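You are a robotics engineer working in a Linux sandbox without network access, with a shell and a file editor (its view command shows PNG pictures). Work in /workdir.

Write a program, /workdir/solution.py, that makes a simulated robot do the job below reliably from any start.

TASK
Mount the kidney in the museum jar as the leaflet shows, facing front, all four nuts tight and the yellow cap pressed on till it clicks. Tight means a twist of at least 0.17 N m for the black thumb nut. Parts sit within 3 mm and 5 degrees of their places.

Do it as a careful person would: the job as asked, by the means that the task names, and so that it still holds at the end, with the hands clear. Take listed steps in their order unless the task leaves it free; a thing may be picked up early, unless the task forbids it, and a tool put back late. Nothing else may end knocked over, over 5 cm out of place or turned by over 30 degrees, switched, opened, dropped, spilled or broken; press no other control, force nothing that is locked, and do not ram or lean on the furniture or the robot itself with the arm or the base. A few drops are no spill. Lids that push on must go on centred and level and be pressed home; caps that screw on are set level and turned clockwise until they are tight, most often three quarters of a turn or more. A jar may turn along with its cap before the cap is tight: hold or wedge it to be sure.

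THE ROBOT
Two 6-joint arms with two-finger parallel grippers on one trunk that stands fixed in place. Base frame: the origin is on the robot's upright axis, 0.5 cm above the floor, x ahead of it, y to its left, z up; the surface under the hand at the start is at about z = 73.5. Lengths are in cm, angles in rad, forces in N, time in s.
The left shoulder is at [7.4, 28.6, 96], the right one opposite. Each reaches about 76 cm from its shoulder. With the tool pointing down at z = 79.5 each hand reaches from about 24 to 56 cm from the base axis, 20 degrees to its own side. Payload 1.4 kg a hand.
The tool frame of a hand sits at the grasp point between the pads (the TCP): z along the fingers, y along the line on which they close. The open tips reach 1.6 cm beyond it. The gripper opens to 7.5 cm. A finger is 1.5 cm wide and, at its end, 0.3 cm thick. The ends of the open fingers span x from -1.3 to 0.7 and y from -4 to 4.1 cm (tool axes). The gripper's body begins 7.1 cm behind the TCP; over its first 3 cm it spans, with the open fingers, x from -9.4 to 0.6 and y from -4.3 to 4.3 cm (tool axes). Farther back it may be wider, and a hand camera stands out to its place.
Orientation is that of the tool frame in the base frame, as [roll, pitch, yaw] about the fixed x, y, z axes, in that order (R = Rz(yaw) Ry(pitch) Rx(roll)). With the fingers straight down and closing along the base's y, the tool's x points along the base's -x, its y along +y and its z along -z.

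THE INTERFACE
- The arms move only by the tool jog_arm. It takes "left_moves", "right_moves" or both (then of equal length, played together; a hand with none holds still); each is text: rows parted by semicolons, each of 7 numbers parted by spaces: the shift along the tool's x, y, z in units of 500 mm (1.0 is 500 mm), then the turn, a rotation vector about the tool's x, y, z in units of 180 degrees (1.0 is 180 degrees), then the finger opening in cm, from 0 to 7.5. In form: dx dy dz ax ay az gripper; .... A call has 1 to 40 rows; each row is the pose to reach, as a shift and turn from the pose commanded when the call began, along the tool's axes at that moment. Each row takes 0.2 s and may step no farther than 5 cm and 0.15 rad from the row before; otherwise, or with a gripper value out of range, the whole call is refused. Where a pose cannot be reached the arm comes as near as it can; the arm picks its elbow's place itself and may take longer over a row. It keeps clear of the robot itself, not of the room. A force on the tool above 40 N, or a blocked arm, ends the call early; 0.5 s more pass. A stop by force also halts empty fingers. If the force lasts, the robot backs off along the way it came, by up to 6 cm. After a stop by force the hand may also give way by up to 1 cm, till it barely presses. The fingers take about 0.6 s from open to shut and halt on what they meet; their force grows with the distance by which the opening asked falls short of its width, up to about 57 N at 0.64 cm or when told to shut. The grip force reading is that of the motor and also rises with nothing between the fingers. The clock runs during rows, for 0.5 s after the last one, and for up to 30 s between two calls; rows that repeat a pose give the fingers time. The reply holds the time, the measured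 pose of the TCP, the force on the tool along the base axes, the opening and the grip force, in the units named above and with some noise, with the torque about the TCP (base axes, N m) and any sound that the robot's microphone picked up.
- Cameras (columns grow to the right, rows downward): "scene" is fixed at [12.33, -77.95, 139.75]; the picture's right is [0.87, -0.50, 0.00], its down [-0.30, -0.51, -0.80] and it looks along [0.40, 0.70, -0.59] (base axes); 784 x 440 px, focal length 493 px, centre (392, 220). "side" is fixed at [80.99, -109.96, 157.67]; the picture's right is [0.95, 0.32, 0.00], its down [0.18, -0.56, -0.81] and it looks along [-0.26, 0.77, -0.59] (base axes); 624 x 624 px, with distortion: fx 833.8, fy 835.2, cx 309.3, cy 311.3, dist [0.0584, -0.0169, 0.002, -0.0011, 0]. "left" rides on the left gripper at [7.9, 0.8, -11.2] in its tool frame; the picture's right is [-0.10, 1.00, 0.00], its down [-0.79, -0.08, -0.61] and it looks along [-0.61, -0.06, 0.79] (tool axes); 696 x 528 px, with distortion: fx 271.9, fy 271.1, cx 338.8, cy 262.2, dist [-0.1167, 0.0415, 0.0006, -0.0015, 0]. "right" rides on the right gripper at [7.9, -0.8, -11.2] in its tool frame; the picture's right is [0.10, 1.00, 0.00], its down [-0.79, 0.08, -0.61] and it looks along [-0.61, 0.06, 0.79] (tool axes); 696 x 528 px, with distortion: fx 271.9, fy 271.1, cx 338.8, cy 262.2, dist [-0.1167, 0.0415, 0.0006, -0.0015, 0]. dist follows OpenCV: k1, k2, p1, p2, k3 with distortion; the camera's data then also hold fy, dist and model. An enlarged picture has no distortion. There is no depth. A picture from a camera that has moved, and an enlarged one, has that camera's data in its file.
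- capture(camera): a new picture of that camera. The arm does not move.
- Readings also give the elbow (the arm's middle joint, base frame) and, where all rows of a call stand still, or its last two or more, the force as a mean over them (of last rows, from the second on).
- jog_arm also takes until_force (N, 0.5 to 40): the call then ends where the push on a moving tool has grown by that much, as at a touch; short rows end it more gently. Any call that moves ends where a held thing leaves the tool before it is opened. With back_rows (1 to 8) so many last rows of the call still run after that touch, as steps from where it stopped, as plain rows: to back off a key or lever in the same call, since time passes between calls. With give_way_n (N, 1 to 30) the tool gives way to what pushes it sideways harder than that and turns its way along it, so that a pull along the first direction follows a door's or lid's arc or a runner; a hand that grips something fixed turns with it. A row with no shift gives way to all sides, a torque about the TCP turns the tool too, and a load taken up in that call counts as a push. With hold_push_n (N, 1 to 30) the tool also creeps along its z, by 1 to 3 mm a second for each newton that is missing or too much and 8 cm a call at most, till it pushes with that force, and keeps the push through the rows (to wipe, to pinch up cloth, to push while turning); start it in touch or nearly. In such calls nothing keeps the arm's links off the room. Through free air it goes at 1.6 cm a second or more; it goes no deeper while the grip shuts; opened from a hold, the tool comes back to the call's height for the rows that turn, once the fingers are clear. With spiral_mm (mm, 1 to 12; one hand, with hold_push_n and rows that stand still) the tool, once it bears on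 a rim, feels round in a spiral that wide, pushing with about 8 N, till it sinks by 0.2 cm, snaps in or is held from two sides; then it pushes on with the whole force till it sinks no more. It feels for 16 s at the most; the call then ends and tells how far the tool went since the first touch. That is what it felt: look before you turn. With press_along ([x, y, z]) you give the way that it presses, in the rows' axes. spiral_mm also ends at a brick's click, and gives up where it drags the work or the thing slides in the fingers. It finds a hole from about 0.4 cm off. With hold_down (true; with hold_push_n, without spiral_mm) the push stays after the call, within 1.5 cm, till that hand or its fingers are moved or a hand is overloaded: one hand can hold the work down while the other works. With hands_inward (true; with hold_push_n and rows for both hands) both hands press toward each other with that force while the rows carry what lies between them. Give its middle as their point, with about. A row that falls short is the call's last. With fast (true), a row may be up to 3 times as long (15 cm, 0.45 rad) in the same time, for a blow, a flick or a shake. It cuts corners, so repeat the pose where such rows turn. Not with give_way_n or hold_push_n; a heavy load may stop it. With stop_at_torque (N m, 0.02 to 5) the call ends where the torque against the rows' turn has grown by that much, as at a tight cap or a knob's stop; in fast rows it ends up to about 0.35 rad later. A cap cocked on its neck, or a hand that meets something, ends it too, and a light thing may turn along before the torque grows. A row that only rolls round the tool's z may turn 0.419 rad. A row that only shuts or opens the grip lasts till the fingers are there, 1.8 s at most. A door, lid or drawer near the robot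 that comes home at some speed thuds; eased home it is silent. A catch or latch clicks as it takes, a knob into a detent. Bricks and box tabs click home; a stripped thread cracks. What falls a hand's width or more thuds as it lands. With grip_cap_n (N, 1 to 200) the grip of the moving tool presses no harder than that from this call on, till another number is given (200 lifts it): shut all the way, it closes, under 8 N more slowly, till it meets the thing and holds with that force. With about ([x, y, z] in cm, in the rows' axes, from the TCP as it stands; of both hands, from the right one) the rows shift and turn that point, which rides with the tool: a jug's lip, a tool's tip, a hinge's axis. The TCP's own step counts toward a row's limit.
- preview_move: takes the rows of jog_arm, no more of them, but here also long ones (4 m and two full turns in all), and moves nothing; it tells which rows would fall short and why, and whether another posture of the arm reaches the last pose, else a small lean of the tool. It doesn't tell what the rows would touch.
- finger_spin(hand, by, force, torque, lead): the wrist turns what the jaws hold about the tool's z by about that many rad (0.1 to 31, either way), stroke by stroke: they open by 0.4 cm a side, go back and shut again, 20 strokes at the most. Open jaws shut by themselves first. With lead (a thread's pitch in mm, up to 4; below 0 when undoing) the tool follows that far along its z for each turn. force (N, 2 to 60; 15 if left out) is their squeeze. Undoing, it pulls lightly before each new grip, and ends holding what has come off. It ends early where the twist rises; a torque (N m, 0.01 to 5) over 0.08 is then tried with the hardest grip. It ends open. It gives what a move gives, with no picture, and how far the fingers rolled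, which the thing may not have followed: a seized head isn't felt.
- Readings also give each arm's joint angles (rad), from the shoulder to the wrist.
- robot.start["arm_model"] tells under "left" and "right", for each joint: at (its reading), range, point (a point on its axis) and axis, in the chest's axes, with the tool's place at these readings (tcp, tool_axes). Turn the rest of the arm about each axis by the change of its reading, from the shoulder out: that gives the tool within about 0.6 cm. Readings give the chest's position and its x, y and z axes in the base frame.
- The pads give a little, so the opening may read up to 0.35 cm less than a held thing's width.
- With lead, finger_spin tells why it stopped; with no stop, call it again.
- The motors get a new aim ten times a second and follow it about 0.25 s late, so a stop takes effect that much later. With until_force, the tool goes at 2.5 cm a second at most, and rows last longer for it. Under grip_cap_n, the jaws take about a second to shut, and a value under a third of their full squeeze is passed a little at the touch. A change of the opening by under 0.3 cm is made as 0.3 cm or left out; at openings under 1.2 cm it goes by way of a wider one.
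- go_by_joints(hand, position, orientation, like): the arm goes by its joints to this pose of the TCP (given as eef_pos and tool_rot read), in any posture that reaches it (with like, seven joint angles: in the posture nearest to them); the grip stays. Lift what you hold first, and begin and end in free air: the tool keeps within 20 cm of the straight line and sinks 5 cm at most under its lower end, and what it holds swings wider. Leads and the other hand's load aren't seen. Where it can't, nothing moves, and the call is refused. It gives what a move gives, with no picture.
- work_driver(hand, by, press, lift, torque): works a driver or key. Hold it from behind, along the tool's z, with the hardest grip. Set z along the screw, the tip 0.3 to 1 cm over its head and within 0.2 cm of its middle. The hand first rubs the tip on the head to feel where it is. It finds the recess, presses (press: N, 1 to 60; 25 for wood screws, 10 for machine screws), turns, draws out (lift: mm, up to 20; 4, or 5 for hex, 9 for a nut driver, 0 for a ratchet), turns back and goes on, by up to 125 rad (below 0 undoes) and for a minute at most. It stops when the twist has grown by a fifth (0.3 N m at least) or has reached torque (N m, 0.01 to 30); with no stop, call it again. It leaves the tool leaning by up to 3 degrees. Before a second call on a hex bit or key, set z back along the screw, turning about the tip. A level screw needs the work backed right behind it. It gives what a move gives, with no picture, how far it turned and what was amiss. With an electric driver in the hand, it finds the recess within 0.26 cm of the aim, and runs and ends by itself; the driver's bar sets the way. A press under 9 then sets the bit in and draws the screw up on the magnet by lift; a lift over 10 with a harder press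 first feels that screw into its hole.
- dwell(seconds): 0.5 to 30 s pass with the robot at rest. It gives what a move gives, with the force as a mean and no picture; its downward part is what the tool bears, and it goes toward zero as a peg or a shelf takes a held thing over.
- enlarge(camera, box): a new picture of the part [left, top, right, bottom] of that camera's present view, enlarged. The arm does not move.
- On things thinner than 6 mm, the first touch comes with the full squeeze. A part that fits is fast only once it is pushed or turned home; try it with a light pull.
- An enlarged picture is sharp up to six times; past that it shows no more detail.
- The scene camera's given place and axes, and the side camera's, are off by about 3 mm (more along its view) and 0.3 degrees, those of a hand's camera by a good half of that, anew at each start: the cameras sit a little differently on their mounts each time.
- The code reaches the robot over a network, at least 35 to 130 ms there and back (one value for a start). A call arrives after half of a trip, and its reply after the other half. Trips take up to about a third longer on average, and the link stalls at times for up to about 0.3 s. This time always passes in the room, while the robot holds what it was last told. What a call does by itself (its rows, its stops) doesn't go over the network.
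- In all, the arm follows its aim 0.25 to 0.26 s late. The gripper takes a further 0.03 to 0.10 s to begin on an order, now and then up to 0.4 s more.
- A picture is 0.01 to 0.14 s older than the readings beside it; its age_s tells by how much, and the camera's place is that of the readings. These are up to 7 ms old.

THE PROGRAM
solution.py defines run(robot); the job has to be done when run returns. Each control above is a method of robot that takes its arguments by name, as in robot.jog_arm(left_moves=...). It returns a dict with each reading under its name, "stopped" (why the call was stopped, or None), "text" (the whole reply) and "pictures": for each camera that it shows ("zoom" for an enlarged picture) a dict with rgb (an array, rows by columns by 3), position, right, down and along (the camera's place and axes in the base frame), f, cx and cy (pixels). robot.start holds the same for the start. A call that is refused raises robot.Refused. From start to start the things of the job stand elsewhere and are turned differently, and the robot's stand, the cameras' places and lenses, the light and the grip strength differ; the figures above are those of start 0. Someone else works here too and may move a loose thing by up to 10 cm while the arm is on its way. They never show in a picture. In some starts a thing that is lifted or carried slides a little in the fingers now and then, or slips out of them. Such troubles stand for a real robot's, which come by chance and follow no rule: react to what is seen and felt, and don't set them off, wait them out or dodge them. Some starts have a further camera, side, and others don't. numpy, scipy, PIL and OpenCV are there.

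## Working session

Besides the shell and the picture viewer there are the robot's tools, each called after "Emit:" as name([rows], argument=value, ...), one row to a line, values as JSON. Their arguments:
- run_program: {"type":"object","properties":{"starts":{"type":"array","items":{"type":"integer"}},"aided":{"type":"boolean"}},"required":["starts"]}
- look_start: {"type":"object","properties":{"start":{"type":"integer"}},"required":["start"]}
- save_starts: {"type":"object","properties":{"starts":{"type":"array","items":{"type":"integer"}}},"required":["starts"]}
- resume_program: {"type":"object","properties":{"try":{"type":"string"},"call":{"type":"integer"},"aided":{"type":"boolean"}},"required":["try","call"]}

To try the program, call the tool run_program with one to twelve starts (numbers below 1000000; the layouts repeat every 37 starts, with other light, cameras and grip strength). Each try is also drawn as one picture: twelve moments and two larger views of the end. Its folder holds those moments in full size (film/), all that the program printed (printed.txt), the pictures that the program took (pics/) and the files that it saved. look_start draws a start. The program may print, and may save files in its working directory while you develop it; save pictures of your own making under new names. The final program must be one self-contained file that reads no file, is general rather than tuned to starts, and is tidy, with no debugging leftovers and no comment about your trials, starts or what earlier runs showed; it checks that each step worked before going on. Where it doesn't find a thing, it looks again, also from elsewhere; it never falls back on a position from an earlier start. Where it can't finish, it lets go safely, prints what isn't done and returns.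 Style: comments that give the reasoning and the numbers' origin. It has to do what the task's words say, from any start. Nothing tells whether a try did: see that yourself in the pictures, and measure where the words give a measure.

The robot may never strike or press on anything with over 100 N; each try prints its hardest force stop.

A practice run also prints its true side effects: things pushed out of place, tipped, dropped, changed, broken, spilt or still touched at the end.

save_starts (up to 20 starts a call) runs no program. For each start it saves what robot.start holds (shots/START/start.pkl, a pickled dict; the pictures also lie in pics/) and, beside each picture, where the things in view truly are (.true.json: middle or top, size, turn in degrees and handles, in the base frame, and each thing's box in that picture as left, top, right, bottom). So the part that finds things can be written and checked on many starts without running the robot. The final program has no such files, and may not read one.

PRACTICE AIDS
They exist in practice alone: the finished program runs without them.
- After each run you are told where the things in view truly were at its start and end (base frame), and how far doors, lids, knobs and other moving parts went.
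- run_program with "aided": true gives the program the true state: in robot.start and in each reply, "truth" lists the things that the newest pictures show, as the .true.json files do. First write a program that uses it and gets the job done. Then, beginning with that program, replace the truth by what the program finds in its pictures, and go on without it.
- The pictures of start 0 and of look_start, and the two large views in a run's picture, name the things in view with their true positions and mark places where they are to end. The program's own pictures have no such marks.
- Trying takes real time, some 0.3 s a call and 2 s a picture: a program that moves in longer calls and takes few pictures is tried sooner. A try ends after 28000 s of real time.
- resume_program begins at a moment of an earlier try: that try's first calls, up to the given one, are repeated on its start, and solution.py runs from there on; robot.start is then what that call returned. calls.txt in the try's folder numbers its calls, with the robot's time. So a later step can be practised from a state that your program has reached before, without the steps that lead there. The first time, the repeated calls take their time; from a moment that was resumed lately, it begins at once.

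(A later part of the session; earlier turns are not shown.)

```bash
cd /workdir && cat p/4_arms.py p/5_bench.py
```

```text
# ---------------------------------------------------------------------------
# Cameras and arms.
# ---------------------------------------------------------------------------

class Camera(Frame):
    def __init__(self, robot, belief, name, parent, parent_as_read, spread):
        self.robot, self.name, self.lens = robot, name, robot.start["pictures"][name]
        T = shift(*self.lens["position"])
        T[:3, :3] = Rotation.from_matrix(np.array([self.lens[k] for k in ("right", "down", "along")]).T).as_matrix()
        super().__init__(belief, inv(parent_as_read) @ T, parent, spread)
        self.size = np.array(self.lens["rgb"].shape[1::-1])

    def pixels(self, seen):
        """Where points given in the camera's axes fall in its plain, distorted picture."""
        flat = (seen[..., :2] / np.maximum(seen[..., 2:], 0.1)).clip(-3, 3)
        k1, k2 = self.lens.get("dist", (0, 0))[:2]
        r2 = (flat ** 2).sum(-1, keepdims=True)
        return flat * (1 + k1 * r2 + k2 * r2 ** 2) * self.lens["f"] + [self.lens["cx"], self.lens["cy"]]

    def sees(self, points):
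        pixels = self.pixels(apply(inv(self.pose), points))
        return (pixels > 3).all(1) & (pixels < self.size - 3).all(1) & ~self.belief.hidden(self.pose[:3, 3], points)

    def look(self, points=None, margin=1.0):
        """A picture, enlarged as far as it still holds these points with a margin in cm."""
        box = np.r_[0, 0, self.size]
        if points is not None:
            seen = apply(inv(self.pose), points)
            pixels = self.pixels(np.vstack([seen + [m, m, 0] for m in both(margin)])).clip(0, self.size)
            low, high = pixels.min(0), pixels.max(0)
            size = self.size * np.clip(((high - low) / self.size).max(), 1 / 6, 1)
            corner = np.clip((low + high - size) / 2, 0, self.size - size)
            box = np.r_[corner, corner + size]
        reply = self.robot.enlarge(camera=self.name, box=box.round().astype(int).tolist())
        return View(reply["pictures"]["zoom"], self)


class Arm:
    """One arm. Motion is planned in joint readings and sent as rows of tool poses."""

    FRICTION = np.array([2.8, 5.7, 2.2, 3.8, 3.7, 3.3]) * 1e-3      # how far a joint stops short, measured (rad)
    STIFFNESS = np.array([80, 80, 80, 10, 10, 10]) * 100.0          # measured, N cm per rad

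    def __init__(self, robot, belief, side, on_reply):
        self.robot, self.side, self.on_reply = robot, side, on_reply
        self.outward = 1 if side == "left" else -1
        self.shoulder = Frame(belief, SHOULDERS[side], None, [0.6, 0.6, 0.6, 0.015, 0.02, 0.015])
        self.tool = Tool(belief, self.shoulder)
        self.take(robot.start)
        self.camera = Camera(robot, belief, side, self.tool, SHOULDERS[side] @ forward(self.q),
                             [0.17, 0.17, 0.25, 0.004, 0.004, 0.004])
        self.opening = 7.5
        self.told = self.q              # the posture last commanded
        self.trim = np.zeros(6)         # what has to be added to a command to make up for a load
        self.held = None

    def take(self, reply):
        """Take in new readings. The TCP reads finer than the joints do, so it refines them."""
        r, mirror = reply[self.side + "_joint angles"], -self.outward
        q = np.array([mirror * r[0], r[1], r[3] - np.pi / 2, r[4], mirror * (np.pi / 2 - r[5]), mirror * r[6]])
        J = jacobian(q)[:3]
        miss = reply[self.side + "_eef_pos"] - (SHOULDERS[self.side] @ forward(q))[:3, 3]
        self.tool.read(q + J.T @ np.linalg.solve(J @ J.T + np.eye(3) * (0.008 / 0.0006) ** 2, miss))
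        self.shoulder.shape = arm_shape(self.q)
        self.width = max(float(reply[self.side + "_width"]), 0)
        self.tool.shape = hand_shape(round(self.width, 1))

    def find_fingers(self):
        """Learn how the camera sits on the hand from where it shows the fingertips."""
        hand, self.tool.shape, self.tool.known = self.tool.shape, finger_outline(self.width), False
        view = self.camera.look(apply(self.pose, self.tool.shape.edges[:, :3]))
        self.tool.belief.observe([view], [self.tool])
        self.tool.shape, self.tool.known = hand, True

    @property
    def q(self):
        return self.tool.readings

    @property
    def pose(self):
        return self.tool.pose

    def pose_at(self, q):
        return self.shoulder.pose @ forward(q + self.tool.error(q))

    def solve(self, T):
        """The readings at which the true tool is at T, and the ease of that posture:
        the cm of reach or the tenths of a rad to a joint's limit, whichever is less."""
        true, reach = inverse(inv(self.shoulder.pose) @ T)
        q = true - self.tool.error(true)
        q = true - self.tool.error(q)
        reach = np.minimum(reach, inverse(forward(q))[1])
        limits = np.minimum(np.minimum(q, true) - LOWEST, HIGHEST - np.maximum(q, true)).min(-1)
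        return q, np.minimum(10 * limits, reach)

    def balls(self, q, opening=None, load=True):
        """The arm at these postures as balls: their middles and their radii."""
        frames = [self.shoulder.pose @ F for F in links(q + self.tool.error(q))]
        hand = hand_balls(round(self.width if opening is None else opening, 1))
        if self.held and load:
            hand = np.vstack([hand, np.pad(apply(self.held.value, self.held.shape.points), ((0, 0), (0, 1)))])
        parts = [(frames[6], hand), (frames[3], WRIST_BALLS), (frames[2], FOREARM_BALLS)]
        return np.concatenate([apply(F, b[:, :3]) for F, b in parts], -2), np.concatenate([b[:, 3] for _, b in parts])

    def play(self, postures, openings=None, **options):
        """Send postures as rows, in as many calls as it takes. Returns the last reply."""
        postures = np.array(postures)
        openings = np.full(len(postures), self.opening) if openings is None else openings
        done = 0
        while done < len(postures):
            steps = np.array([gap(forward(self.told), T) for T in forward(postures[done:done + 40])])
            # A rotation vector wraps round at half a turn.
            steps = steps[np.maximum.accumulate(norm(steps[:, 3:])) < 2.8]
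            rows = np.c_[steps[:, :3] / 50, steps[:, 3:] / np.pi, openings[done:done + len(steps)]]
            options[self.side + "_moves"] = "; ".join(" ".join(f"{v:.6f}" for v in row) for row in rows)
            reply = self.robot.jog_arm(**options)
            done += len(steps)
            self.told, self.opening = postures[done - 1], openings[done - 1]
            self.on_reply(reply)
            if reply["stopped"]:
                self.told = self.q + self.trim
                raise Trouble(f"the {self.side} arm was stopped: {reply['stopped']}")
        return reply

    def follow(self, corners, pace=4.0):
        """Go through postures, at most `pace` cm a row, starting and ending gently."""
        corners = np.vstack([self.told, np.atleast_2d(corners) + self.trim])
        fine = np.vstack([np.linspace(a, b, 12) for a, b in zip(corners, corners[1:])])
        T = forward(fine)
        turned = Rotation.from_matrix(np.swapaxes(T[:-1, :3, :3], 1, 2) @ T[1:, :3, :3]).magnitude()
        cost = np.max([norm(np.diff(T[:, :3, 3], axis=0)), 33 * turned, 25 * np.abs(np.diff(fine, axis=0)).max(1)], 0)
        along = np.r_[0, np.cumsum(cost)]
        n = int(along[-1] / pace + 2.5)
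        strides = np.minimum(np.minimum(np.arange(n), np.arange(n)[::-1]) * 0.4 + 0.4, 1)
        at = np.cumsum(strides) / strides.sum() * along[-1]
        self.play(np.array([np.interp(at, along, joint) for joint in fine.T]).T)

    def line(self, T, start=None):
        """Poses about 1 cm apart on the straight way to T."""
        start = self.pose if start is None else start
        step = gap(start, T)
        n = int(max(norm(step[:3]), 20 * norm(step[3:]))) + 1
        return np.array([nudge(start, step * (i + 1) / n) for i in range(n)])

    def glide(self, T, pace=1.5):
        """Straight to T."""
        q, ease = self.solve(self.line(T))
        if ease.min() < 0.02:
            raise Trouble(f"the {self.side} arm can't reach there")
        onward = np.tanh((q - np.vstack([self.q, q[:-1]])) / 0.001)
        self.follow(q + self.FRICTION * onward, pace)

    def kick(self, T, free=False):
        """A fine step to T. Friction holds each joint back, so it is told to go a little too far, then eased.
        In free air, what the step falls short by tells how far the load pulls the arm down."""
        q, ease = self.solve(T)
        if ease < 0.02:
            raise Trouble(f"the {self.side} arm can't reach there")
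        way = np.tanh(((q - self.q) / 0.0011) ** 3)
        self.play([q + self.trim + 1.6 * self.FRICTION * way, q + self.trim + 0.5 * self.FRICTION * way])
        if free:
            short = q - self.q
            self.trim[1:] += (0.9 * short - 0.75 * short.clip(-self.FRICTION - 0.001, self.FRICTION + 0.001))[1:]
            self.trim = self.trim.clip(-0.08, 0.08)

    def settle(self, T, points=(PAD,), within=0.06, tries=8):
        """In free air, bring points of the tool close to where they are at T. Their height matters less."""
        step = gap(self.pose, T)
        if norm(step[:3]) > 0.7 or norm(step[3:]) > 0.04:
            self.glide(T)
        for _ in range(tries):
            miss = (apply(T, points) - apply(self.pose, points)) * [1, 1, 0.5]
            if norm(miss).max() < within and norm(gap(self.pose, T)[3:]) < within / 5:
                break
            self.kick(T, free=True)

    def fingers(self, opening, force=None):
        """Set the opening; with a force, shut on something no harder than that."""
        self.play([self.told] * 2, [opening] * 2, **({"grip_cap_n": force} if force else {}))


# ---------------------------------------------------------------------------
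# The bench: both arms, the things, and the ways between them.
# ---------------------------------------------------------------------------

def box_distance(points, boxes):
    """From each point to the nearest of some boxes; below zero inside one."""
    beyond = np.abs(points[..., None, :] - boxes.mean(2)) - (boxes[:, :, 1] - boxes[:, :, 0]) / 2
    return (norm(beyond.clip(0, None)) + beyond.max(-1).clip(None, 0)).min(-1)


def found(fits):
    """Whether the fits of a thing in several views, best first, show that it is where it is believed to be."""
    return len(fits) > 0 and (fits[0] > 0.7 or np.mean(fits[:2]) > 0.55)


class Bench:
    AMPLE = 6.0        # clearances aren't worked out beyond this

    def __init__(self, robot):
        self.robot = robot
        self.belief = belief = Belief()
        self.table = Frame(belief, shift(z=73.8), None, [0, 0, 0.9, 0, 0, 0])
        self.scene = Camera(robot, belief, "scene", None, np.eye(4), [0.3, 0.3, 0.5, 0.005, 0.005, 0.005])
        self.arms = self.left, self.right = [Arm(robot, belief, side, self.on_reply) for side in ("left", "right")]
        self.jar = Thing(belief, "jar", jar_shape())
        self.holder = Thing(belief, "holder", holder_shape())
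        self.plate = Thing(belief, "blue plate", plate_shape())
        self.mount = Thing(belief, "kidney mount", mount_shape())
        self.gasket = Thing(belief, "gasket", gasket_shape())
        self.rest = Thing(belief, "gasket rest", rest_shape())
        self.lid = Thing(belief, "lid", lid_shape())
        self.cap = Thing(belief, "cap", cap_shape())
        self.nuts = [Thing(belief, "nut", nut_shape()) for _ in STUDS]
        self.things = [f for f in belief.frames if isinstance(f, Thing)]
        self.heard = ""

    def on_reply(self, reply):
        for arm in self.arms:
            arm.take(reply)
        self.heard += reply["text"]

    def other(self, arm):
        return self.right if arm is self.left else self.left

    def family(self, thing):
        """A thing and what rides on it."""
        return [t for t in self.things if t.known and thing in t.chain()]

    # -- Room to move -------------------------------------------------------

    def room(self, arm, q, opening=None, ignoring=(), load=True):
        """For each posture, the clearance from the table, the things and the other arm."""
        middles, radii = arm.balls(q, opening, load)
        clear = np.full(middles.shape[:-1], self.AMPLE) + radii
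        # Ignoring the table excuses only the fingers and their load, which are points.
        clear = np.minimum(clear, middles[..., 2] - self.table.pose[2, 3] + 9 * (radii == 0) * (self.table in ignoring))
        for thing in self.things:
            if thing.known and thing not in ignoring and thing is not arm.held:
                local, boxes = apply(inv(thing.pose), middles), np.array(thing.shape.boxes)
                bounds = np.array([np.c_[boxes.min((0, 2)), boxes.max((0, 2))]])
                near = box_distance(local, bounds) < clear
                clear[near] = np.minimum(clear[near], box_distance(local[near], boxes))
        clear = (clear - radii).min(-1)
        other = self.other(arm)
        return clear if other in ignoring else np.minimum(clear, self.apart(arm, q, other.q))

    def apart(self, arm, q, others):
        """The clearance between the arms, less the 3 cm that the robot wants between its own parts."""
        sets = []
        for a, postures in (arm, q), (self.other(arm), np.atleast_2d(others)):
            middles, radii = a.balls(postures, 7.5, load=False)
            keep = (radii > 0) | (np.arange(len(radii)) % 11 == 0)
            sets.append((middles[..., keep, :], radii[keep]))
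        (mine, radii), (theirs, their_radii) = sets
        distance = cdist(mine.reshape(-1, 3), theirs.reshape(-1, 3)) - np.tile(their_radii, len(theirs))
        return (distance.min(1).reshape(mine.shape[:-1]) - radii).min(-1) - 3

    def route(self, arm, goal):
        """The shortest way to a posture that keeps 2 cm clear, by raised or drawn-in postures if need be."""
        def detours(q):
            T = arm.pose_at(q)
            back = unit((arm.shoulder.pose - T)[:2, 3])
            postures, ease = arm.solve(np.array([shift(*back * b, up) @ T for b in (0, 7, 16) for up in (0, 5, 11, 18, 26)]))
            return [q] + [p for p in postures[1:][ease[1:] > 0.3] if self.room(arm, p) > 2] + [self.parking(arm)]

        def length(a, b):
            return np.abs(a - b) @ [40, 40, 30, 15, 12, 5]

        starts, ends, tried = detours(arm.q), detours(goal), {}

        def free(a, b):
            key = a.tobytes() + b.tobytes()
            if key not in tried:
                along = np.linspace(0, 1, int(length(a, b) / 2.5) + 3)
                clear = self.room(arm, a + along[:, None] * (b - a))
                # Near an end that is itself close to something, it is enough not to come closer.
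                needed = np.minimum(clear[0] + 0.1 * along * length(a, b), clear[-1] + 0.1 * (1 - along) * length(a, b))
                tried[key] = (clear > np.minimum(needed - 0.3, 2)).all()
            return tried[key]

        ways = [[arm.q, a, b, goal] for a in starts for b in ends]
        for way in sorted(ways, key=lambda w: sum(map(length, w, w[1:]))):
            if free(way[0], way[1]) and free(way[2], way[3]) and free(way[1], way[2]):
                return way[1:]
        return None

    def travel(self, arm, T, later=()):
        """Through free air to T. The other arm makes way for that and for the poses that come later."""
        postures, ease = arm.solve(np.array([T, *later]))
        if ease[0] < 0.02:
            raise Trouble(f"the {arm.side} arm can't reach there")
        other = self.other(arm)
        way = self.apart(arm, postures, other.q).min() > 2 and self.route(arm, postures[0])
        if not way:
            self.park(other)
            way = self.route(arm, postures[0])
        if not way:
            raise Trouble(f"there is no clear way for the {arm.side} arm")
        arm.follow(way, 2.5 if arm.held else 4.0)

    def parking(self, arm):
        T = shift(31, 42 * arm.outward, 105) @ leaning(25 * DEG * arm.outward, 35 * DEG)
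        return inverse(inv(SHOULDERS[arm.side]) @ T)[0]

    def park(self, arm):
        """Out of the way. Rows are relative, so this also ties the command to a known pose again."""
        q = self.parking(arm)
        if np.abs(q - arm.told).max() > 1e-6:
            way = self.route(arm, q)
            if not way:
                raise Trouble(f"there is no clear way for the {arm.side} arm")
            arm.follow(way)
            T = SHOULDERS[arm.side] @ forward(q)
            self.on_reply(self.robot.go_by_joints(hand=arm.side, position=T[:3, 3].tolist(),
                                                  orientation=Rotation.from_matrix(T[:3, :3]).as_euler("xyz").tolist()))
            arm.told, arm.trim = q, np.zeros(6)

    # -- Looking ------------------------------------------------------------

    def watch(self, arm, points, across=None, later=(), slope=35 * DEG):
        """Bring an arm's camera to see these points from near by, down at about that slope, and if it
        can be, square to the direction `across`. It keeps clear of the other arm's later poses."""
        middle, size = points.mean(0), norm(np.ptp(points, axis=0))
        nearest = max(21, 1.4 * size)
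        heading, dip, distance, skew = grid(np.arange(-130, 131, 10) * DEG, np.arange(12, 76, 9) * DEG,
                                            nearest + np.array([0, 4, 9, 15, 23]), np.array([-28, 0, 28]) * DEG).T
        sight = np.c_[np.cos(heading) * np.cos(dip), np.sin(heading) * np.cos(dip), -np.sin(dip)]
        eyes = middle - sight * distance[:, None]
        # The part of the picture that the hand leaves free lies round 10 degrees over the tool's z.
        T = shift(*eyes.T) @ turn("z", heading + skew) @ turn("y", 100 * DEG + dip) @ shift(*-arm.camera.value[:3, 3])
        q, ease = arm.solve(T)
        merit = -distance / 20 - 1.5 * abs(dip - slope) - 0.5 * abs(skew) - 0.2 * np.abs(q - arm.q).max(1)
        if across is not None:
            merit -= 2.5 * (unit(sight[:, :2]) @ unit(across[:2])) ** 2
        other = self.other(arm)
        taken = np.vstack([other.q, *(other.solve(T)[0] for T in later)])
        best, seen = None, 0
        arm.tool.known = arm.shoulder.known = False
        for i in sorted(np.flatnonzero(ease > 0.8), key=lambda i: -merit[i]):
            if seen > 60 or best and best[0] > merit[i]:
                break
            if self.apart(arm, q[i], taken) > 2.5 and self.room(arm, q[i]) > 3:
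                seen += 1
                worth = merit[i] - 3 * self.belief.hidden(eyes[i], points + 0.3 * unit(eyes[i] - points)).mean()
                best = max(best, (worth, i)) if best else (worth, i)
        arm.tool.known = arm.shoulder.known = True
        way = best and self.route(arm, q[best[1]])
        if way:
            arm.follow(way)
        return bool(way)

    def look(self, cameras, things, points=None):
        """Picture some things with each camera that sees them, and fit them. Returns the fits."""
        self.on_reply(self.robot.dwell(seconds=0.5))
        if points is None:
            points = np.vstack([apply(t.pose, t.shape.points) for t in things])
        self.views = [c.look(points, 0.6 + 2 * max(self.belief.doubt(t, c) for t in things))
                      for c in cameras if c.sees(points + unit(c.pose[:3, 3] - points)).mean() > 0.3]
        return self.belief.observe(self.views, things)

    def lay(self, thing, place, yaw):
        """Suppose that a thing stands on the table about there, as it does at the start."""
        height = REST_HEIGHT if thing is self.gasket else 0
        thing.put(self.table, shift(*place[:2], height) @ turn("z", yaw), on_table(5, 0 if thing.round else 0.12))
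        if thing is self.holder:
            self.plate.put(thing, shift(0, 3.6, 0.78), [0.2, 0.07, 0, 0.02, 0, 0.008])
            self.mount.put(thing, shift(0, -2.37, 0.78) @ turn("x", 0.025), [0.2, 0.07, 0, 0.025, 0, 0.008])

    def find(self, thing, views):
        """Follow up the likely places in wide views with enlarged ones, till the thing's outline fits."""
        places = guesses(views, thing.name, self.table, self.jar.pose[:2, 3] if self.jar.known else (55, 8))
        tried = []
        for camera, place, yaw in places:
            taken = [t for t in self.things if t.known
                     and box_distance(apply(inv(t.pose), [place]), np.array(t.shape.boxes)) < 0.8 * thing.shape.boxes[0][1, 1]]
            if taken or any(norm(place - p) < 2 and abs(yaw - y) < 0.3 for p, y in tried) or len(tried) == 5:
                continue
            tried.append((place, yaw))
            saved = self.belief.save()
            self.lay(thing, place, yaw)
            self.belief.sight(thing, camera, place, 0.8)
            for view in views:
                same = [p for c, p, _ in places if c is view.camera is not camera
                        and norm((p - thing.pose[:3, 3])[:2]) < 3 * self.belief.doubt(thing, c)]
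                if same:
                    self.belief.sight(thing, view.camera, same[0], 0.8)
            if found(self.look([view.camera for view in views], self.family(thing))[thing]):
                if thing is self.gasket and not self.rest.known:
                    self.rest.put(self.table, shift(z=-REST_HEIGHT) @ thing.value, np.zeros(6))
                return True
            self.belief.restore(saved)
        return False

    def survey(self, things):
        """Find things anew, from above with all cameras; if need be again from other places."""
        for thing in things:
            for part in self.family(thing):
                part.known = False
        for x, y, z, inward, lean in (31, 25, 110, 10, 27), (44, 24, 101, -5, 35), (40, 38, 103, 30, 35):
            for arm in self.arms:
                if not arm.held:
                    self.travel(arm, shift(x, y * arm.outward, z) @ leaning(-inward * DEG * arm.outward, lean * DEG))
            self.on_reply(self.robot.dwell(seconds=0.5))
            area = grid((30, 50, 80), (-52, 0, 48), [self.table.pose[2, 3]])
            views = [c.look(area) for c in [arm.camera for arm in self.arms if not arm.held] + [self.scene]]
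            for thing in things:
                if not thing.known:
                    self.find(thing, views)
            if all(thing.known for thing in things):
                return
        raise Trouble("I can't find the " + " or the ".join(t.name for t in things if not t.known))
```

```bash
cd /workdir && cat p/6_hands.py p/9_dev.py; echo ------; cat t2.py; echo ------; cat t3.py; echo -----; cat src/d.py; cat mk m; ls
```

```text
# ---------------------------------------------------------------------------
# Handling: taking a thing, bringing it over its seat, and lowering it.
# ---------------------------------------------------------------------------

def round_grips(height, leans):
    """Grips on an upright round thing from every side, and the lean of each."""
    heading, lean = grid(np.arange(-180, 180, 6) * DEG, np.array(leans) * DEG).T
    return shift(z=height) @ leaning(heading, lean), lean


class Handler(Bench):
    def comfort(self, arm, poses, opening=None, ignoring=(), spare=0.5):
        """For each pose its ease, capped by twice the clearance that it has beyond `spare`."""
        q, ease = arm.solve(poses)
        reached = ease > 0
        if opening is not None and reached.any():
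            room = self.room(arm, q[reached], opening, (*ignoring, self.other(arm)), load=False)
            ease[reached] = np.minimum(ease[reached], 4 * (room - spare))
        return ease

    def eyes(self, arm):
        return [arm.camera, self.other(arm).camera, self.scene]

    def grasp(self, arm, thing, grip, width, force, rise, spare=1.8):
        """Come down on a thing from above, looking on the way, and shut the fingers on it."""
        arm.fingers(width + spare)
        self.travel(arm, shift(z=rise) @ thing.pose @ grip, [thing.pose @ grip])
        for height in rise, 0.4:
            arm.settle(shift(z=height) @ thing.pose @ grip, within=0.1)
            if not found(self.look([arm.camera], [thing])[thing]):
                arm.glide(shift(z=rise) @ thing.pose @ grip)
                raise Trouble(f"the {thing.name} is not where it was")
        arm.settle(thing.pose @ grip)
        self.shut(arm, thing, width, force)

    def shut(self, arm, thing, width, force):
        T = inv(arm.pose) @ thing.pose
        arm.fingers(0, force)
        if not -0.4 < arm.width - width < 0.15:
            raise Trouble(f"the fingers shut to {arm.width:.2f} cm on the {thing.name}")
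        thing.put(arm.tool, T, [0.2, 0.2, 0.2, 0.04, 0.04, 0 if thing.round else 0.04])
        arm.held = thing

    def offset(self, thing, seat):
        """How far a thing is shifted and turned from its seat on the jar."""
        return gap(self.jar.pose @ seat, thing.pose)

    def over(self, arm, seat, height):
        """The tool pose that holds the thing at a height over its seat."""
        return self.jar.pose @ shift(z=height) @ seat @ inv(arm.held.value)

    def align(self, arm, seat, height, keys, within=0.06):
        """By sight, bring the key points of the held thing to a height straight over their places."""
        thing = arm.held
        for _ in range(5):
            arm.settle(self.over(arm, seat, height), apply(thing.value, keys), within)
            before = self.offset(thing, seat)
            points = np.vstack([apply(thing.pose, thing.shape.points), apply(self.jar.pose @ seat, keys)])
            fits = self.look(self.eyes(arm), [thing, *self.family(self.jar)], points)
            log('align', before, self.offset(thing, seat), 'doubt %.3f' % self.belief.doubt(thing, self.jar, keys))
            if not found(fits[thing]):
                raise Trouble(f"I can't see the {thing.name} in the hand")
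            miss = apply(inv(self.jar.pose @ seat) @ thing.pose, keys) - keys
            if norm(miss[:, :2]).max() < 1.5 * within and abs(miss[:, 2] - height).max() < 0.25:
                return

    def lower(self, arm, seat, top, bottom, stride=0.2, lag=0.6):
        """Lower the held thing in small steps. The arm is soft, so where the thing meets something
        it merely stays behind, pressing with a newton or so. Returns the height that it came to."""
        for height in np.arange(top - stride, bottom - stride / 2, -stride):
            arm.kick(self.over(arm, seat, height))
            reached = self.offset(arm.held, seat)[2]
            log('lower %.2f' % height, self.offset(arm.held, seat) * [1, 1, 1, 57, 57, 57])
            if reached - height > lag:
                break
        return reached

    def release(self, arm, parent, T, spread, spare=0.8):
        """Open the fingers a little; the thing is then expected at T on that parent."""
        arm.fingers(arm.width + spare)
        arm.held.put(parent, T, spread)
        arm.held = None




# ===== development harness (not part of the final program) =====
import time, pickle, sys, traceback, json
np.set_printoptions(precision=2, suppress=True, linewidth=200)
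DEV = dict(calls=0, pics=0, t0=time.time(), n=0, bench=None, truth={}, clock=0, save=True)
LOGF = open('log.txt', 'a')


def log(*a):
    print('[%d %.0fs]' % (DEV['calls'], time.time() - DEV['t0']), *a, file=LOGF, flush=True)


def short(T):
    e = Rotation.from_matrix(T[:3, :3]).as_euler('xyz') / DEG
    return '(%.2f %.2f %.2f | %.1f %.1f %.1f)' % (*T[:3, 3], *e)


class Spy:
    def __init__(s, robot, start=None):
        s.r = robot; s.start = start or robot.start; s.Refused = getattr(robot, 'Refused', None)

    def __getattr__(s, name):
        f = getattr(s.r, name)

        def g(**kw):
            DEV['calls'] += 1
            r = f(**kw)
            DEV['clock'] = r.get('clock', DEV['clock'])
            if 'left_width' in r: DEV['last'] = r
            if name in ('enlarge', 'capture'): DEV['pics'] += 1
            if r.get('truth'): DEV['truth'] = r['truth']
            extra = [l for l in r['text'].split('\n') if l and not l.startswith(('clock', 'left_', 'right_', 'chest', 'left joints allow', 'right joints allow'))]
            if r['stopped'] or (extra and name not in ('enlarge', 'capture')): log('  <', name, r['stopped'], extra)
            return r
        return g


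_observe = Belief.observe


def observe(self, views, things):
    before = {t: t.value for t in things}; t0 = time.time()
    if isinstance(things[0], Tool):
        fits = _observe(self, views, things); log('fingers', np.array(fits[things[0]]), views[0].camera.value[:3, 3]); return fits
    if DEV['save']:
        pickle.dump((state(DEV['bench']), [pack(v) for v in views], [self.frames.index(t) for t in things]), open('s%03d.pkl' % (DEV['n'] + 1), 'wb'))
    fits = _observe(self, views, things)
    t1 = time.time() - t0; DEV['n'] += 1; per = []
    for v in views:
        im = v.rgb[:, :, ::-1].copy(); s = []
        for t in things:
            o = Outline(v, t)
            if len(o.points) >= 12:
                o.search(10); m = o.matches(); s.append('%.2f' % (m @ o.weight / o.weight.sum()))
                for p, k in zip(o.pixels, m): cv2.circle(im, tuple(int(x * 8) for x in p), 7, (0, 255, 0) if k > .4 else (255, 0, 255), -1, cv2.LINE_AA, 3)
            else: s.append('-')
        per.append(v.camera.name[0] + ':' + '/'.join(s))
        if DEV['save']: cv2.imwrite('o%03d_%s.jpg' % (DEV['n'], v.camera.name[0]), im, [cv2.IMWRITE_JPEG_QUALITY, 88])
    log('o%03d' % DEV['n'], '%.1fs' % t1, ' '.join(per), '; '.join('%s %s d%.2f' % (t.name[:6], short(t.value), norm(gap(before[t], t.value)[:3])) for t in things))
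    return fits


Belief.observe = observe
_trouble = Trouble.__init__


def trouble_init(s, *a):
    Exception.__init__(s, *a); log('TROUBLE', *a)


Trouble.__init__ = trouble_init


def pack(v):
    return dict(cam=v.camera.name, f=v.f, cx=v.centre[0] + .5, cy=v.centre[1] + .5, jpg=cv2.imencode('.jpg', v.rgb[:, :, ::-1], [cv2.IMWRITE_JPEG_QUALITY, 96, cv2.IMWRITE_JPEG_SAMPLING_FACTOR, cv2.IMWRITE_JPEG_SAMPLING_FACTOR_444])[1])


_bench = Bench.__init__


def bench_init(s, robot):
    _bench(s, robot if isinstance(robot, Spy) else Spy(robot)); DEV['bench'] = s; DEV['last'] = robot.start


Bench.__init__ = bench_init
_guesses = guesses


def guesses(views, kind, table, centre):
    DEV['g'] = DEV.get('g', 0) + 1; t0 = time.time()
    if DEV['save']: pickle.dump((state(DEV['bench']), [pack(v) for v in views], kind), open('g%02d_%s.pkl' % (DEV['g'], kind), 'wb'))
    r = _guesses(views, kind, table, centre)
    log('guess %.1fs' % (time.time() - t0), kind, ' '.join('%s(%.0f %.0f)' % (c.name[0], *p[:2]) for c, p, y in r[:7]))
    return r


def checkpoint(b, name):
    pickle.dump(state(b), open('cp_%s.pkl' % name, 'wb')); log('CHECKPOINT', name)


def state(b):
    F = b.belief.frames; ix = lambda f: None if f is None else F.index(f)
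    st = dict(calls=DEV['calls'], n=DEV['n'], cov=b.belief.covariance, frames=[(f.value, ix(f.parent), f.known) for f in F],
              arms=[(a.told, a.trim, a.opening, ix(a.held), a.tool.slack) for a in b.arms],
              start={k: ({c: {**p, 'rgb': np.zeros(p['rgb'].shape[:2] + (0,))} for c, p in v.items()} if k == 'pictures' else v) for k, v in b.robot.start.items()},
              last={k: v for k, v in DEV['last'].items() if k != 'pictures'},
              homes={ix(t): T for t, T in getattr(b, 'homes', {}).items()})
    return st


def revive(robot, st):
    if isinstance(st, str): st = pickle.load(open(st, 'rb'))
    b = [c for c in (globals().get("Job"), globals().get("Handler"), Bench) if c][0](Spy(robot, st['start'])); F = b.belief.frames
    b.on_reply(st['last']); DEV['last'] = st['last']
    b.belief.covariance = st['cov']
    for f, (v, p, k) in zip(F, st['frames']): f.value, f.parent, f.known = v, None if p is None else F[p], k
    for a, (told, trim, o, h, q) in zip(b.arms, st['arms']): a.told, a.trim, a.opening, a.held, a.tool.slack = told, trim, o, None if h is None else F[h], q if np.ndim(q) == 0 else 0
    b.homes = {F[i]: T for i, T in st['homes'].items()}
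    DEV['calls'], DEV['n'] = st['calls'], st['n']
    return b


------
def run(robot):
    b = Handler(robot)
    for a in b.arms: a.find_fingers()
    b.survey([b.gasket, b.holder, b.jar, b.lid, b.cap, *b.nuts])
    checkpoint(b,'survey')
    keys=np.c_[STUDS,np.zeros(4)]
    for thing,a in((b.gasket,b.left),(b.lid,b.right)):
        if thing is b.gasket:
            x,y,h,l=grid([0],both(4.05),[0,np.pi],np.arange(20,56,5)*DEG).T
            G=shift(x,y,.4)@leaning(h,l); z=FLANGE_TOP; w,f=2.5,15
        else:
            G,l=round_grips(2.0,range(20,56,5)); z=FLANGE_TOP+.4; w,f=2.0,45
        pick=b.comfort(a,thing.pose@G,w+1.8,(thing,b.table),0.2)
        seats=shift(z=z)@turn('z',np.array([0,np.pi]))
        sc=np.array([np.min([pick]+[b.comfort(a,b.jar.pose@shift(z=u)@s@G) for u in(0,4)],0).clip(None,3)-l for s in seats])
        j,i=np.unravel_index(sc.argmax(),sc.shape); seat=seats[j]; log('choice',sc.max(),l[i]/DEG)
        b.grasp(a,thing,G[i],w,f,4); log('w',a.width)
        a.glide(shift(z=5)@a.pose)
        b.look(b.eyes(a),[thing]); log('held',short(thing.pose))
        b.travel(a,b.over(a,seat,5),[b.over(a,seat,0)])
        b.watch(b.other(a),apply(b.jar.pose@shift(z=2.7)@seat,keys),b.jar.pose[:3,3]-a.camera.pose[:3,3],[b.over(a,seat,0)])
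        b.align(a,seat,3.5,keys,0.1); b.align(a,seat,3.0,keys)
        r=b.lower(a,seat,3.0,.6 if thing is b.gasket else -.4)
        b.look(b.eyes(a),[thing,*b.family(b.jar)],apply(thing.pose,thing.shape.points)); log('down',b.offset(thing,seat))
        b.release(a,b.jar,seat,[.05,.05,.3,.02,.02,.01])
        a.glide(shift(z=5)@a.pose)
        b.look(b.eyes(a),b.family(b.jar),apply(thing.pose,thing.shape.points))
        checkpoint(b,thing.name)
    print(DEV['calls'],DEV['pics'],'%.0f s'%(time.time()-DEV['t0']))
------
def run(robot):
    b = revive(robot,'/workdir/runs/012_start0/cp_lid.pkl'); a=b.right; a.trim=np.zeros(6)
    thing=b.nuts[0]; seat=shift(*STUDS[1],LID_TOP)
    G,l=round_grips(1.0,[35])
    pick=b.comfort(a,thing.pose@G,4.3,(thing,b.table),0.2); i=pick.argmax()
    b.grasp(a,thing,G[i],2.46,30,3); log('w',a.width)
    a.glide(shift(z=4)@a.pose)
    b.look(b.eyes(a),[thing]); log('held',short(thing.pose))
    ys=np.arange(-180,180,3)*DEG
    e=a.solve(b.jar.pose@seat@turn('z',ys)@inv(thing.value))[1]; mid=np.angle(np.exp(1j*ys[e>1]).sum()); log('range',(e>1).sum()*3)
    seat=seat@turn('z',mid+50*DEG); keys=np.zeros((1,3))
    b.travel(a,b.over(a,seat,4),[b.over(a,seat,0)])
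    b.watch(b.left,apply(b.jar.pose@seat,thing.shape.points),b.jar.pose[:3,3]-a.camera.pose[:3,3],[b.over(a,seat@turn('z',-k*25*DEG),0) for k in range(5)],15*DEG)
    b.align(a,seat,2.3,keys,0.1); b.align(a,seat,1.8,keys)
    checkpoint(b,'above')
    h=b.lower(a,seat,1.8,-.4)
    def see(): b.look(b.eyes(a),[thing,*b.family(b.jar)],apply(b.jar.pose@seat,grid(both(2.5),both(2.5),(-1,3)))); log('nut',b.offset(thing,seat)*[1,1,1,57,57,57],DEV['last']['right_force'],DEV['last']['right_ft_torque'])
    see(); checkpoint(b,'on')
    h=b.offset(thing,seat)[2]
    for k in range(1,5):
        a.follow(a.solve(np.array([b.over(a,seat@turn('z',-(k-1+t)*25*DEG),h-.6) for t in(.33,.66,1)]))[0],3); see()
    checkpoint(b,'turned')
-----
import sys,json,glob,pickle,time
for f in sorted(glob.glob('/workdir/p/[1-8]*.py')): exec(compile(open(f).read(),f,'exec'))
np.set_printoptions(precision=2,suppress=True,linewidth=220)
LAY=pickle.load(open('/workdir/v/lay.pkl','rb'))
def camT(c):
    U,_,V=np.linalg.svd(np.array([c['right'],c['down'],c['along']]).T); T=shift(*c['position']); T[:3,:3]=U@V; return T
def montage(ims,f='a.jpg',cols=3,w=660,bgr=False,labels=None):
    h=int(w*524/696); o=[]
    for i,im in enumerate(ims):
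        s=min(w/im.shape[1],h/im.shape[0]); im=cv2.resize(im if bgr else im[:,:,::-1],None,fx=s,fy=s,interpolation=cv2.INTER_AREA)[:h,:w]
        c=np.zeros((h,w,3),np.uint8); c[:im.shape[0],:im.shape[1]]=im; cv2.putText(c,str(labels[i] if labels else i),(4,16),0,0.55,(0,255,0),1); o.append(c)
    while len(o)%cols: o.append(o[0]*0)
    cv2.imwrite('/workdir/v/'+f,np.vstack([np.hstack(o[i:i+cols]) for i in range(0,len(o),cols)]),[cv2.IMWRITE_JPEG_QUALITY,90])

import os; os.makedirs('/tmp/w',exist_ok=True); os.chdir('/tmp/w')
exec(compile(open('/workdir/p/9_dev.py').read(),'9_dev','exec')); LOGF=sys.stdout; DEV['save']=False
def rundir(r): return glob.glob('/workdir/runs/'+(r.replace('.','*_start') if '.' in r else r+'_*'))[0]
def load(r,f):
    x=pickle.load(open(glob.glob(rundir(r)+'/'+f+'*.pkl')[0],'rb'))
    if isinstance(x,dict): return revive(None,x)
    b=revive(None,x[0]); cams={'scene':b.scene,'left':b.left.camera,'right':b.right.camera}
    views=[View({**p,'rgb':cv2.imdecode(p['jpg'],1)[:,:,::-1]},cams[p['cam']]) for p in x[1]]
    return b,views,(x[2] if isinstance(x[2],str) else [b.belief.frames[i] for i in x[2]])
_st=pickle.load(open('/workdir/shots/0/start.pkl','rb'))
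def ideal(k):
    b=Bench(Spy(None,_st)); o=LAY[k]; b.table.value=shift(z=o['z'])
    for t,T in [(b.jar,o['jar']),(b.holder,o['holder']),(b.gasket,o['gasket']),(b.lid,o['lid']),(b.cap,o['cap'])]+list(zip(b.nuts,o['nuts'])): b.lay(t,T[:3,3],yaw_of(T))
    b.rest.put(b.table,shift(z=-REST_HEIGHT)@b.gasket.value,np.zeros(6))
    for a in b.arms: a.tool.readings=a.told=b.parking(a); a.shoulder.shape=arm_shape(a.q)
    return b
#!/bin/bash
cat /workdir/p/[1-9]*.py $1 > /workdir/solution.py
#!/usr/bin/env python3
import sys,glob,cv2,numpy as np
# usage: m run cols width pattern...
run=glob.glob('/workdir/runs/'+sys.argv[1].replace('.','*_start')if'.'in sys.argv[1] else '/workdir/runs/%s_*'%sys.argv[1])[0]
cols,w=int(sys.argv[2]),int(sys.argv[3]); fs=[f for p in sys.argv[4:] for f in sorted(glob.glob(run+'/'+p+'*')) if f.endswith(('jpg','png'))]
h=int(w*524/696); o=[]
for f in fs:
    im=cv2.imread(f)
    if f.endswith(('_l.jpg','_r.jpg')): im=im[::-1,::-1]
    s=min(w/im.shape[1],h/im.shape[0]); im=cv2.resize(im,None,fx=s,fy=s,interpolation=cv2.INTER_AREA)[:h,:w]
    c=np.zeros((h,w,3),np.uint8); c[:im.shape[0],:im.shape[1]]=im; cv2.putText(c,f.split('/')[-1][:-4],(4,16),0,0.5,(0,255,255),1); o.append(c)
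while len(o)%cols: o.append(o[0]*0)
cv2.imwrite('/workdir/v/m.jpg',np.vstack([np.hstack(o[i:i+cols]) for i in range(0,len(o),cols)]),[cv2.IMWRITE_JPEG_QUALITY,90])
__pycache__
m
mk
p
pics
runs
shots
solution.py
src
start0
t1.py
t2.py
t3.py
v
```

```bash
cd /workdir && cat runs/014_start0/log.txt | tail -30; ls runs/014_start0; ./m 014 3 600 o03
```

```text
[249 207s] o031 0.1s r:0.73 nut (35.18 -21.74 0.00 | 0.0 -0.0 180.0) d0.01
[252 209s] o032 0.1s r:0.80 nut (35.18 -21.75 0.00 | 0.0 -0.0 -180.0) d0.01
[255 212s] w 2.32
[259 216s] o033 0.2s r:0.82 s:- nut (0.59 -0.01 1.75 | -144.6 3.3 85.0) d0.08
[259 216s] held (35.14 -21.85 77.78 | 0.4 0.2 -180.0)
[259 216s] range 189
[270 235s] o034 2.1s r:0.47/0.81/0.33/0.84 l:0.50/0.66/0.88/0.74 nut (0.59 -0.01 1.76 | -144.6 3.4 85.0) d0.01; jar (50.40 -6.99 -0.00 | 0.0 0.0 -95.9) d0.02; gasket (-0.00 -0.03 14.00 | 0.0 0.0 179.9) d0.00; lid (-0.04 -0.09 14.40 | 0.1 -0.1 0.1) d0.00
[270 235s] align [-0.01  0.04  2.27 -0.   -0.   -0.  ] [-0.06  0.08  2.25  0.    0.   -0.  ] doubt 0.013
[270 235s] TROUBLE I can't see the nut in the hand
calls.txt
film
film.png
log.txt
o031_r.jpg
o032_r.jpg
o033_r.jpg
o033_s.jpg
o034_l.jpg
o034_r.jpg
pics
printed.txt
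s031.pkl
s032.pkl
s033.pkl
s034.pkl
solution.py
```

View /workdir/start0/pics/000_scene.png

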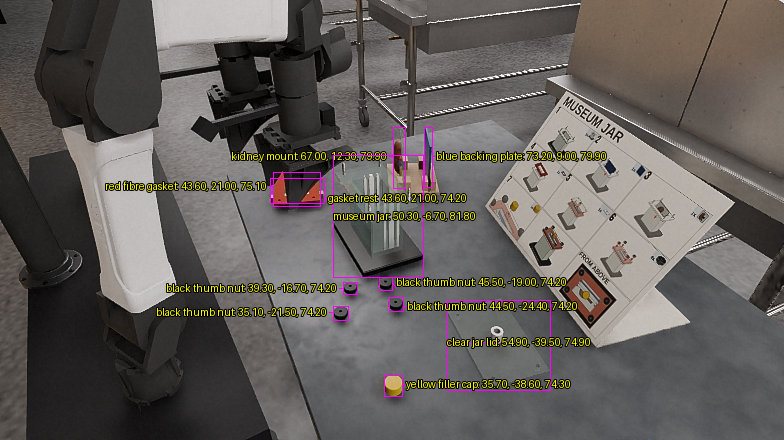

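View /workdir/v/m.jpg

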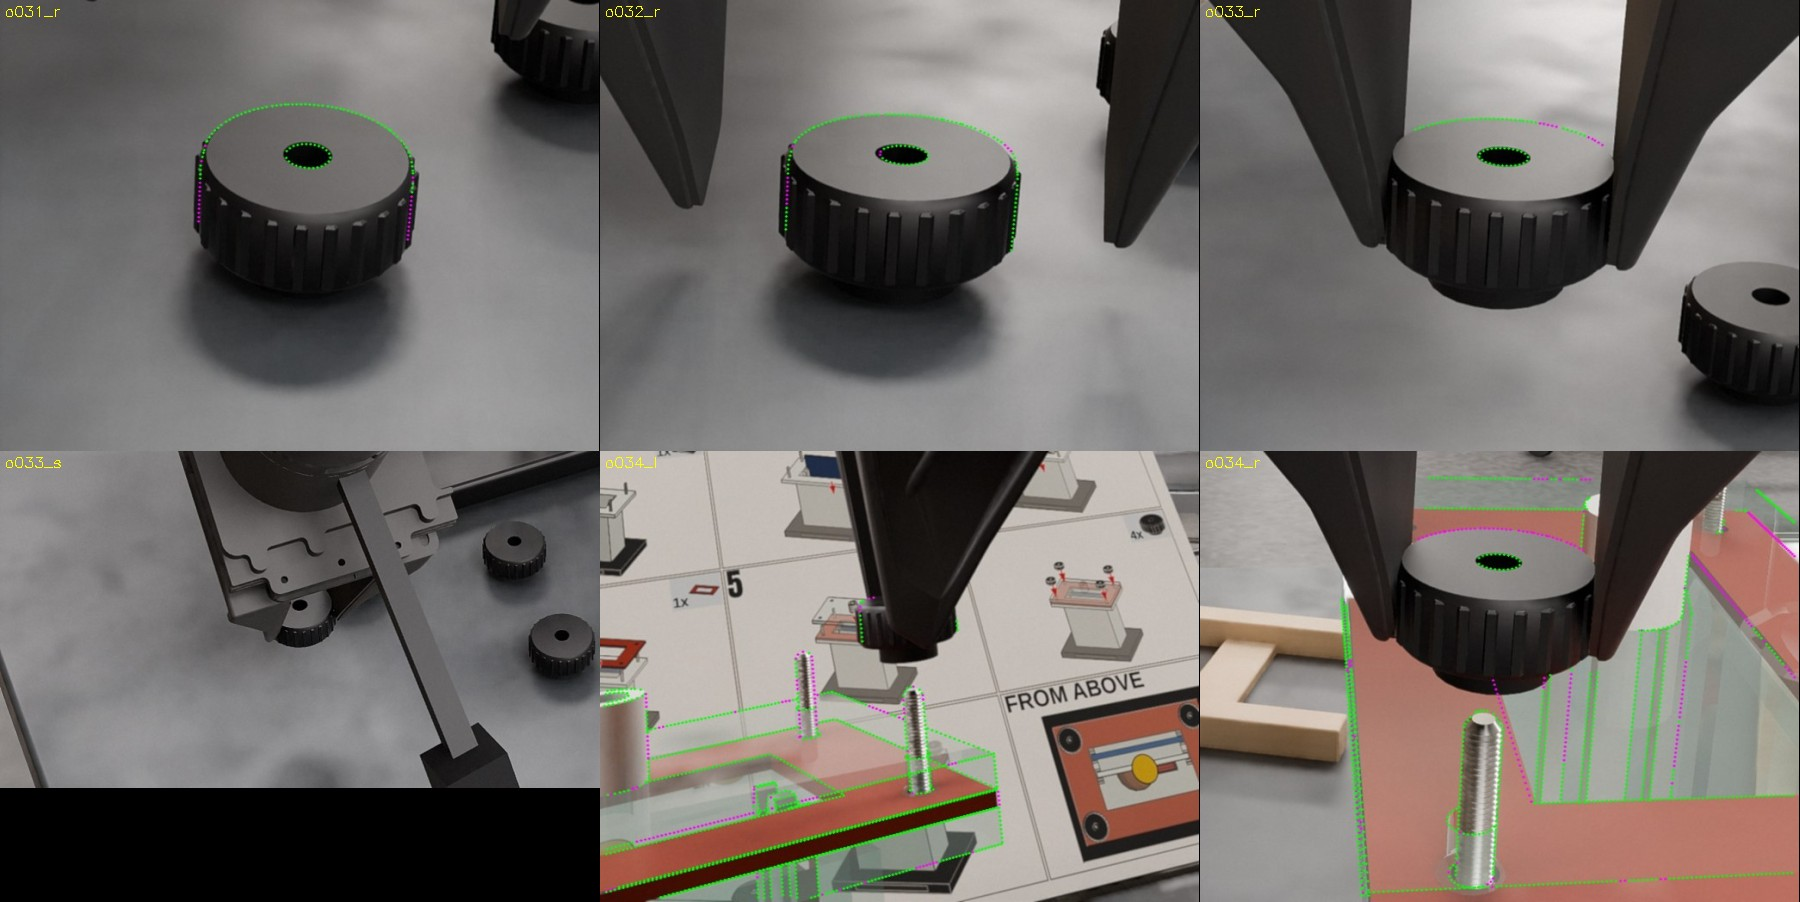

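```bash
cd /workdir && ls runs/014_start0/pics | tail; cat shots/0/pics/*right.true.json | head -80
```

```text
286_zoom.json
286_zoom.png
292_zoom.json
292_zoom.png
294_zoom.json
294_zoom.png
305_zoom.json
305_zoom.png
306_zoom.json
306_zoom.png
{"time_s": 0.0, "things": [{"name": "blue backing plate", "centre": [73.2, 9.0, 79.9], "size": [10.2, 0.5, 11.2], "yaw": -118.0, "tilt": 0, "foot_top_z": [74.3, 85.5], "box": [399, 355, 403, 372]}, {"name": "kidney mount", "centre": [67.0, 12.3, 79.9], "size": [10.2, 2.3, 11.2], "yaw": -118.0, "tilt": 2, "foot_top_z": [74.2, 85.5]}, {"name": "red fibre gasket", "centre": [43.6, 21.0, 75.1], "size": [16.4, 10.6, 0.4], "yaw": -111.0, "tilt": 0, "foot_top_z": [74.9, 75.3], "box": [481, 221, 586, 303]}, {"name": "clear jar lid", "centre": [54.9, -39.5, 74.9], "size": [16.4, 10.6, 2.8], "yaw": 77.0, "tilt": 0, "foot_top_z": [73.5, 76.3], "box": [138, 224, 229, 287]}, {"name": "black thumb nut", "centre": [39.3, -16.7, 74.2], "size": [2.5, 2.5, 1.4], "yaw": 158.0, "tilt": 0, "foot_top_z": [73.5, 74.9], "box": [316, 197, 333, 214]}, {"name": "black thumb nut", "centre": [35.1, -21.5, 74.2], "size": [2.5, 2.5, 1.4], "yaw": 26.0, "tilt": 0, "foot_top_z": [73.5, 74.9], "box": [284, 162, 304, 182]}, {"name": "black thumb nut", "centre": [45.5, -19.0, 74.2], "size": [2.5, 2.5, 1.4], "yaw": -27.0, "tilt": 0, "foot_top_z": [73.5, 74.9], "box": [297, 230, 314, 246]}, {"name": "black thumb nut", "centre": [44.5, -24.4, 74.2], "size": [2.5, 2.5, 1.4], "yaw": 146.0, "tilt": 0, "foot_top_z": [73.5, 74.9], "box": [270, 220, 279, 237]}, {"name": "yellow filler cap", "centre": [35.7, -38.6, 74.3], "size": [2.7, 2.7, 1.6], "yaw": -18.0, "tilt": 0, "foot_top_z": [73.5, 75.1], "box": [157, 146, 183, 170]}, {"name": "museum jar", "centre": [50.3, -6.7,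 81.8], "size": [18.0, 13.0, 16.7], "yaw": -96.0, "tilt": 0, "foot_top_z": [73.5, 90.2], "box": [314, 227, 437, 359]}, {"name": "gasket rest", "centre": [43.6, 21.0, 74.2], "size": [10.0, 12.4, 1.4], "yaw": -111.0, "tilt": 0, "foot_top_z": [73.5, 74.9], "box": [486, 223, 579, 298]}]}
```

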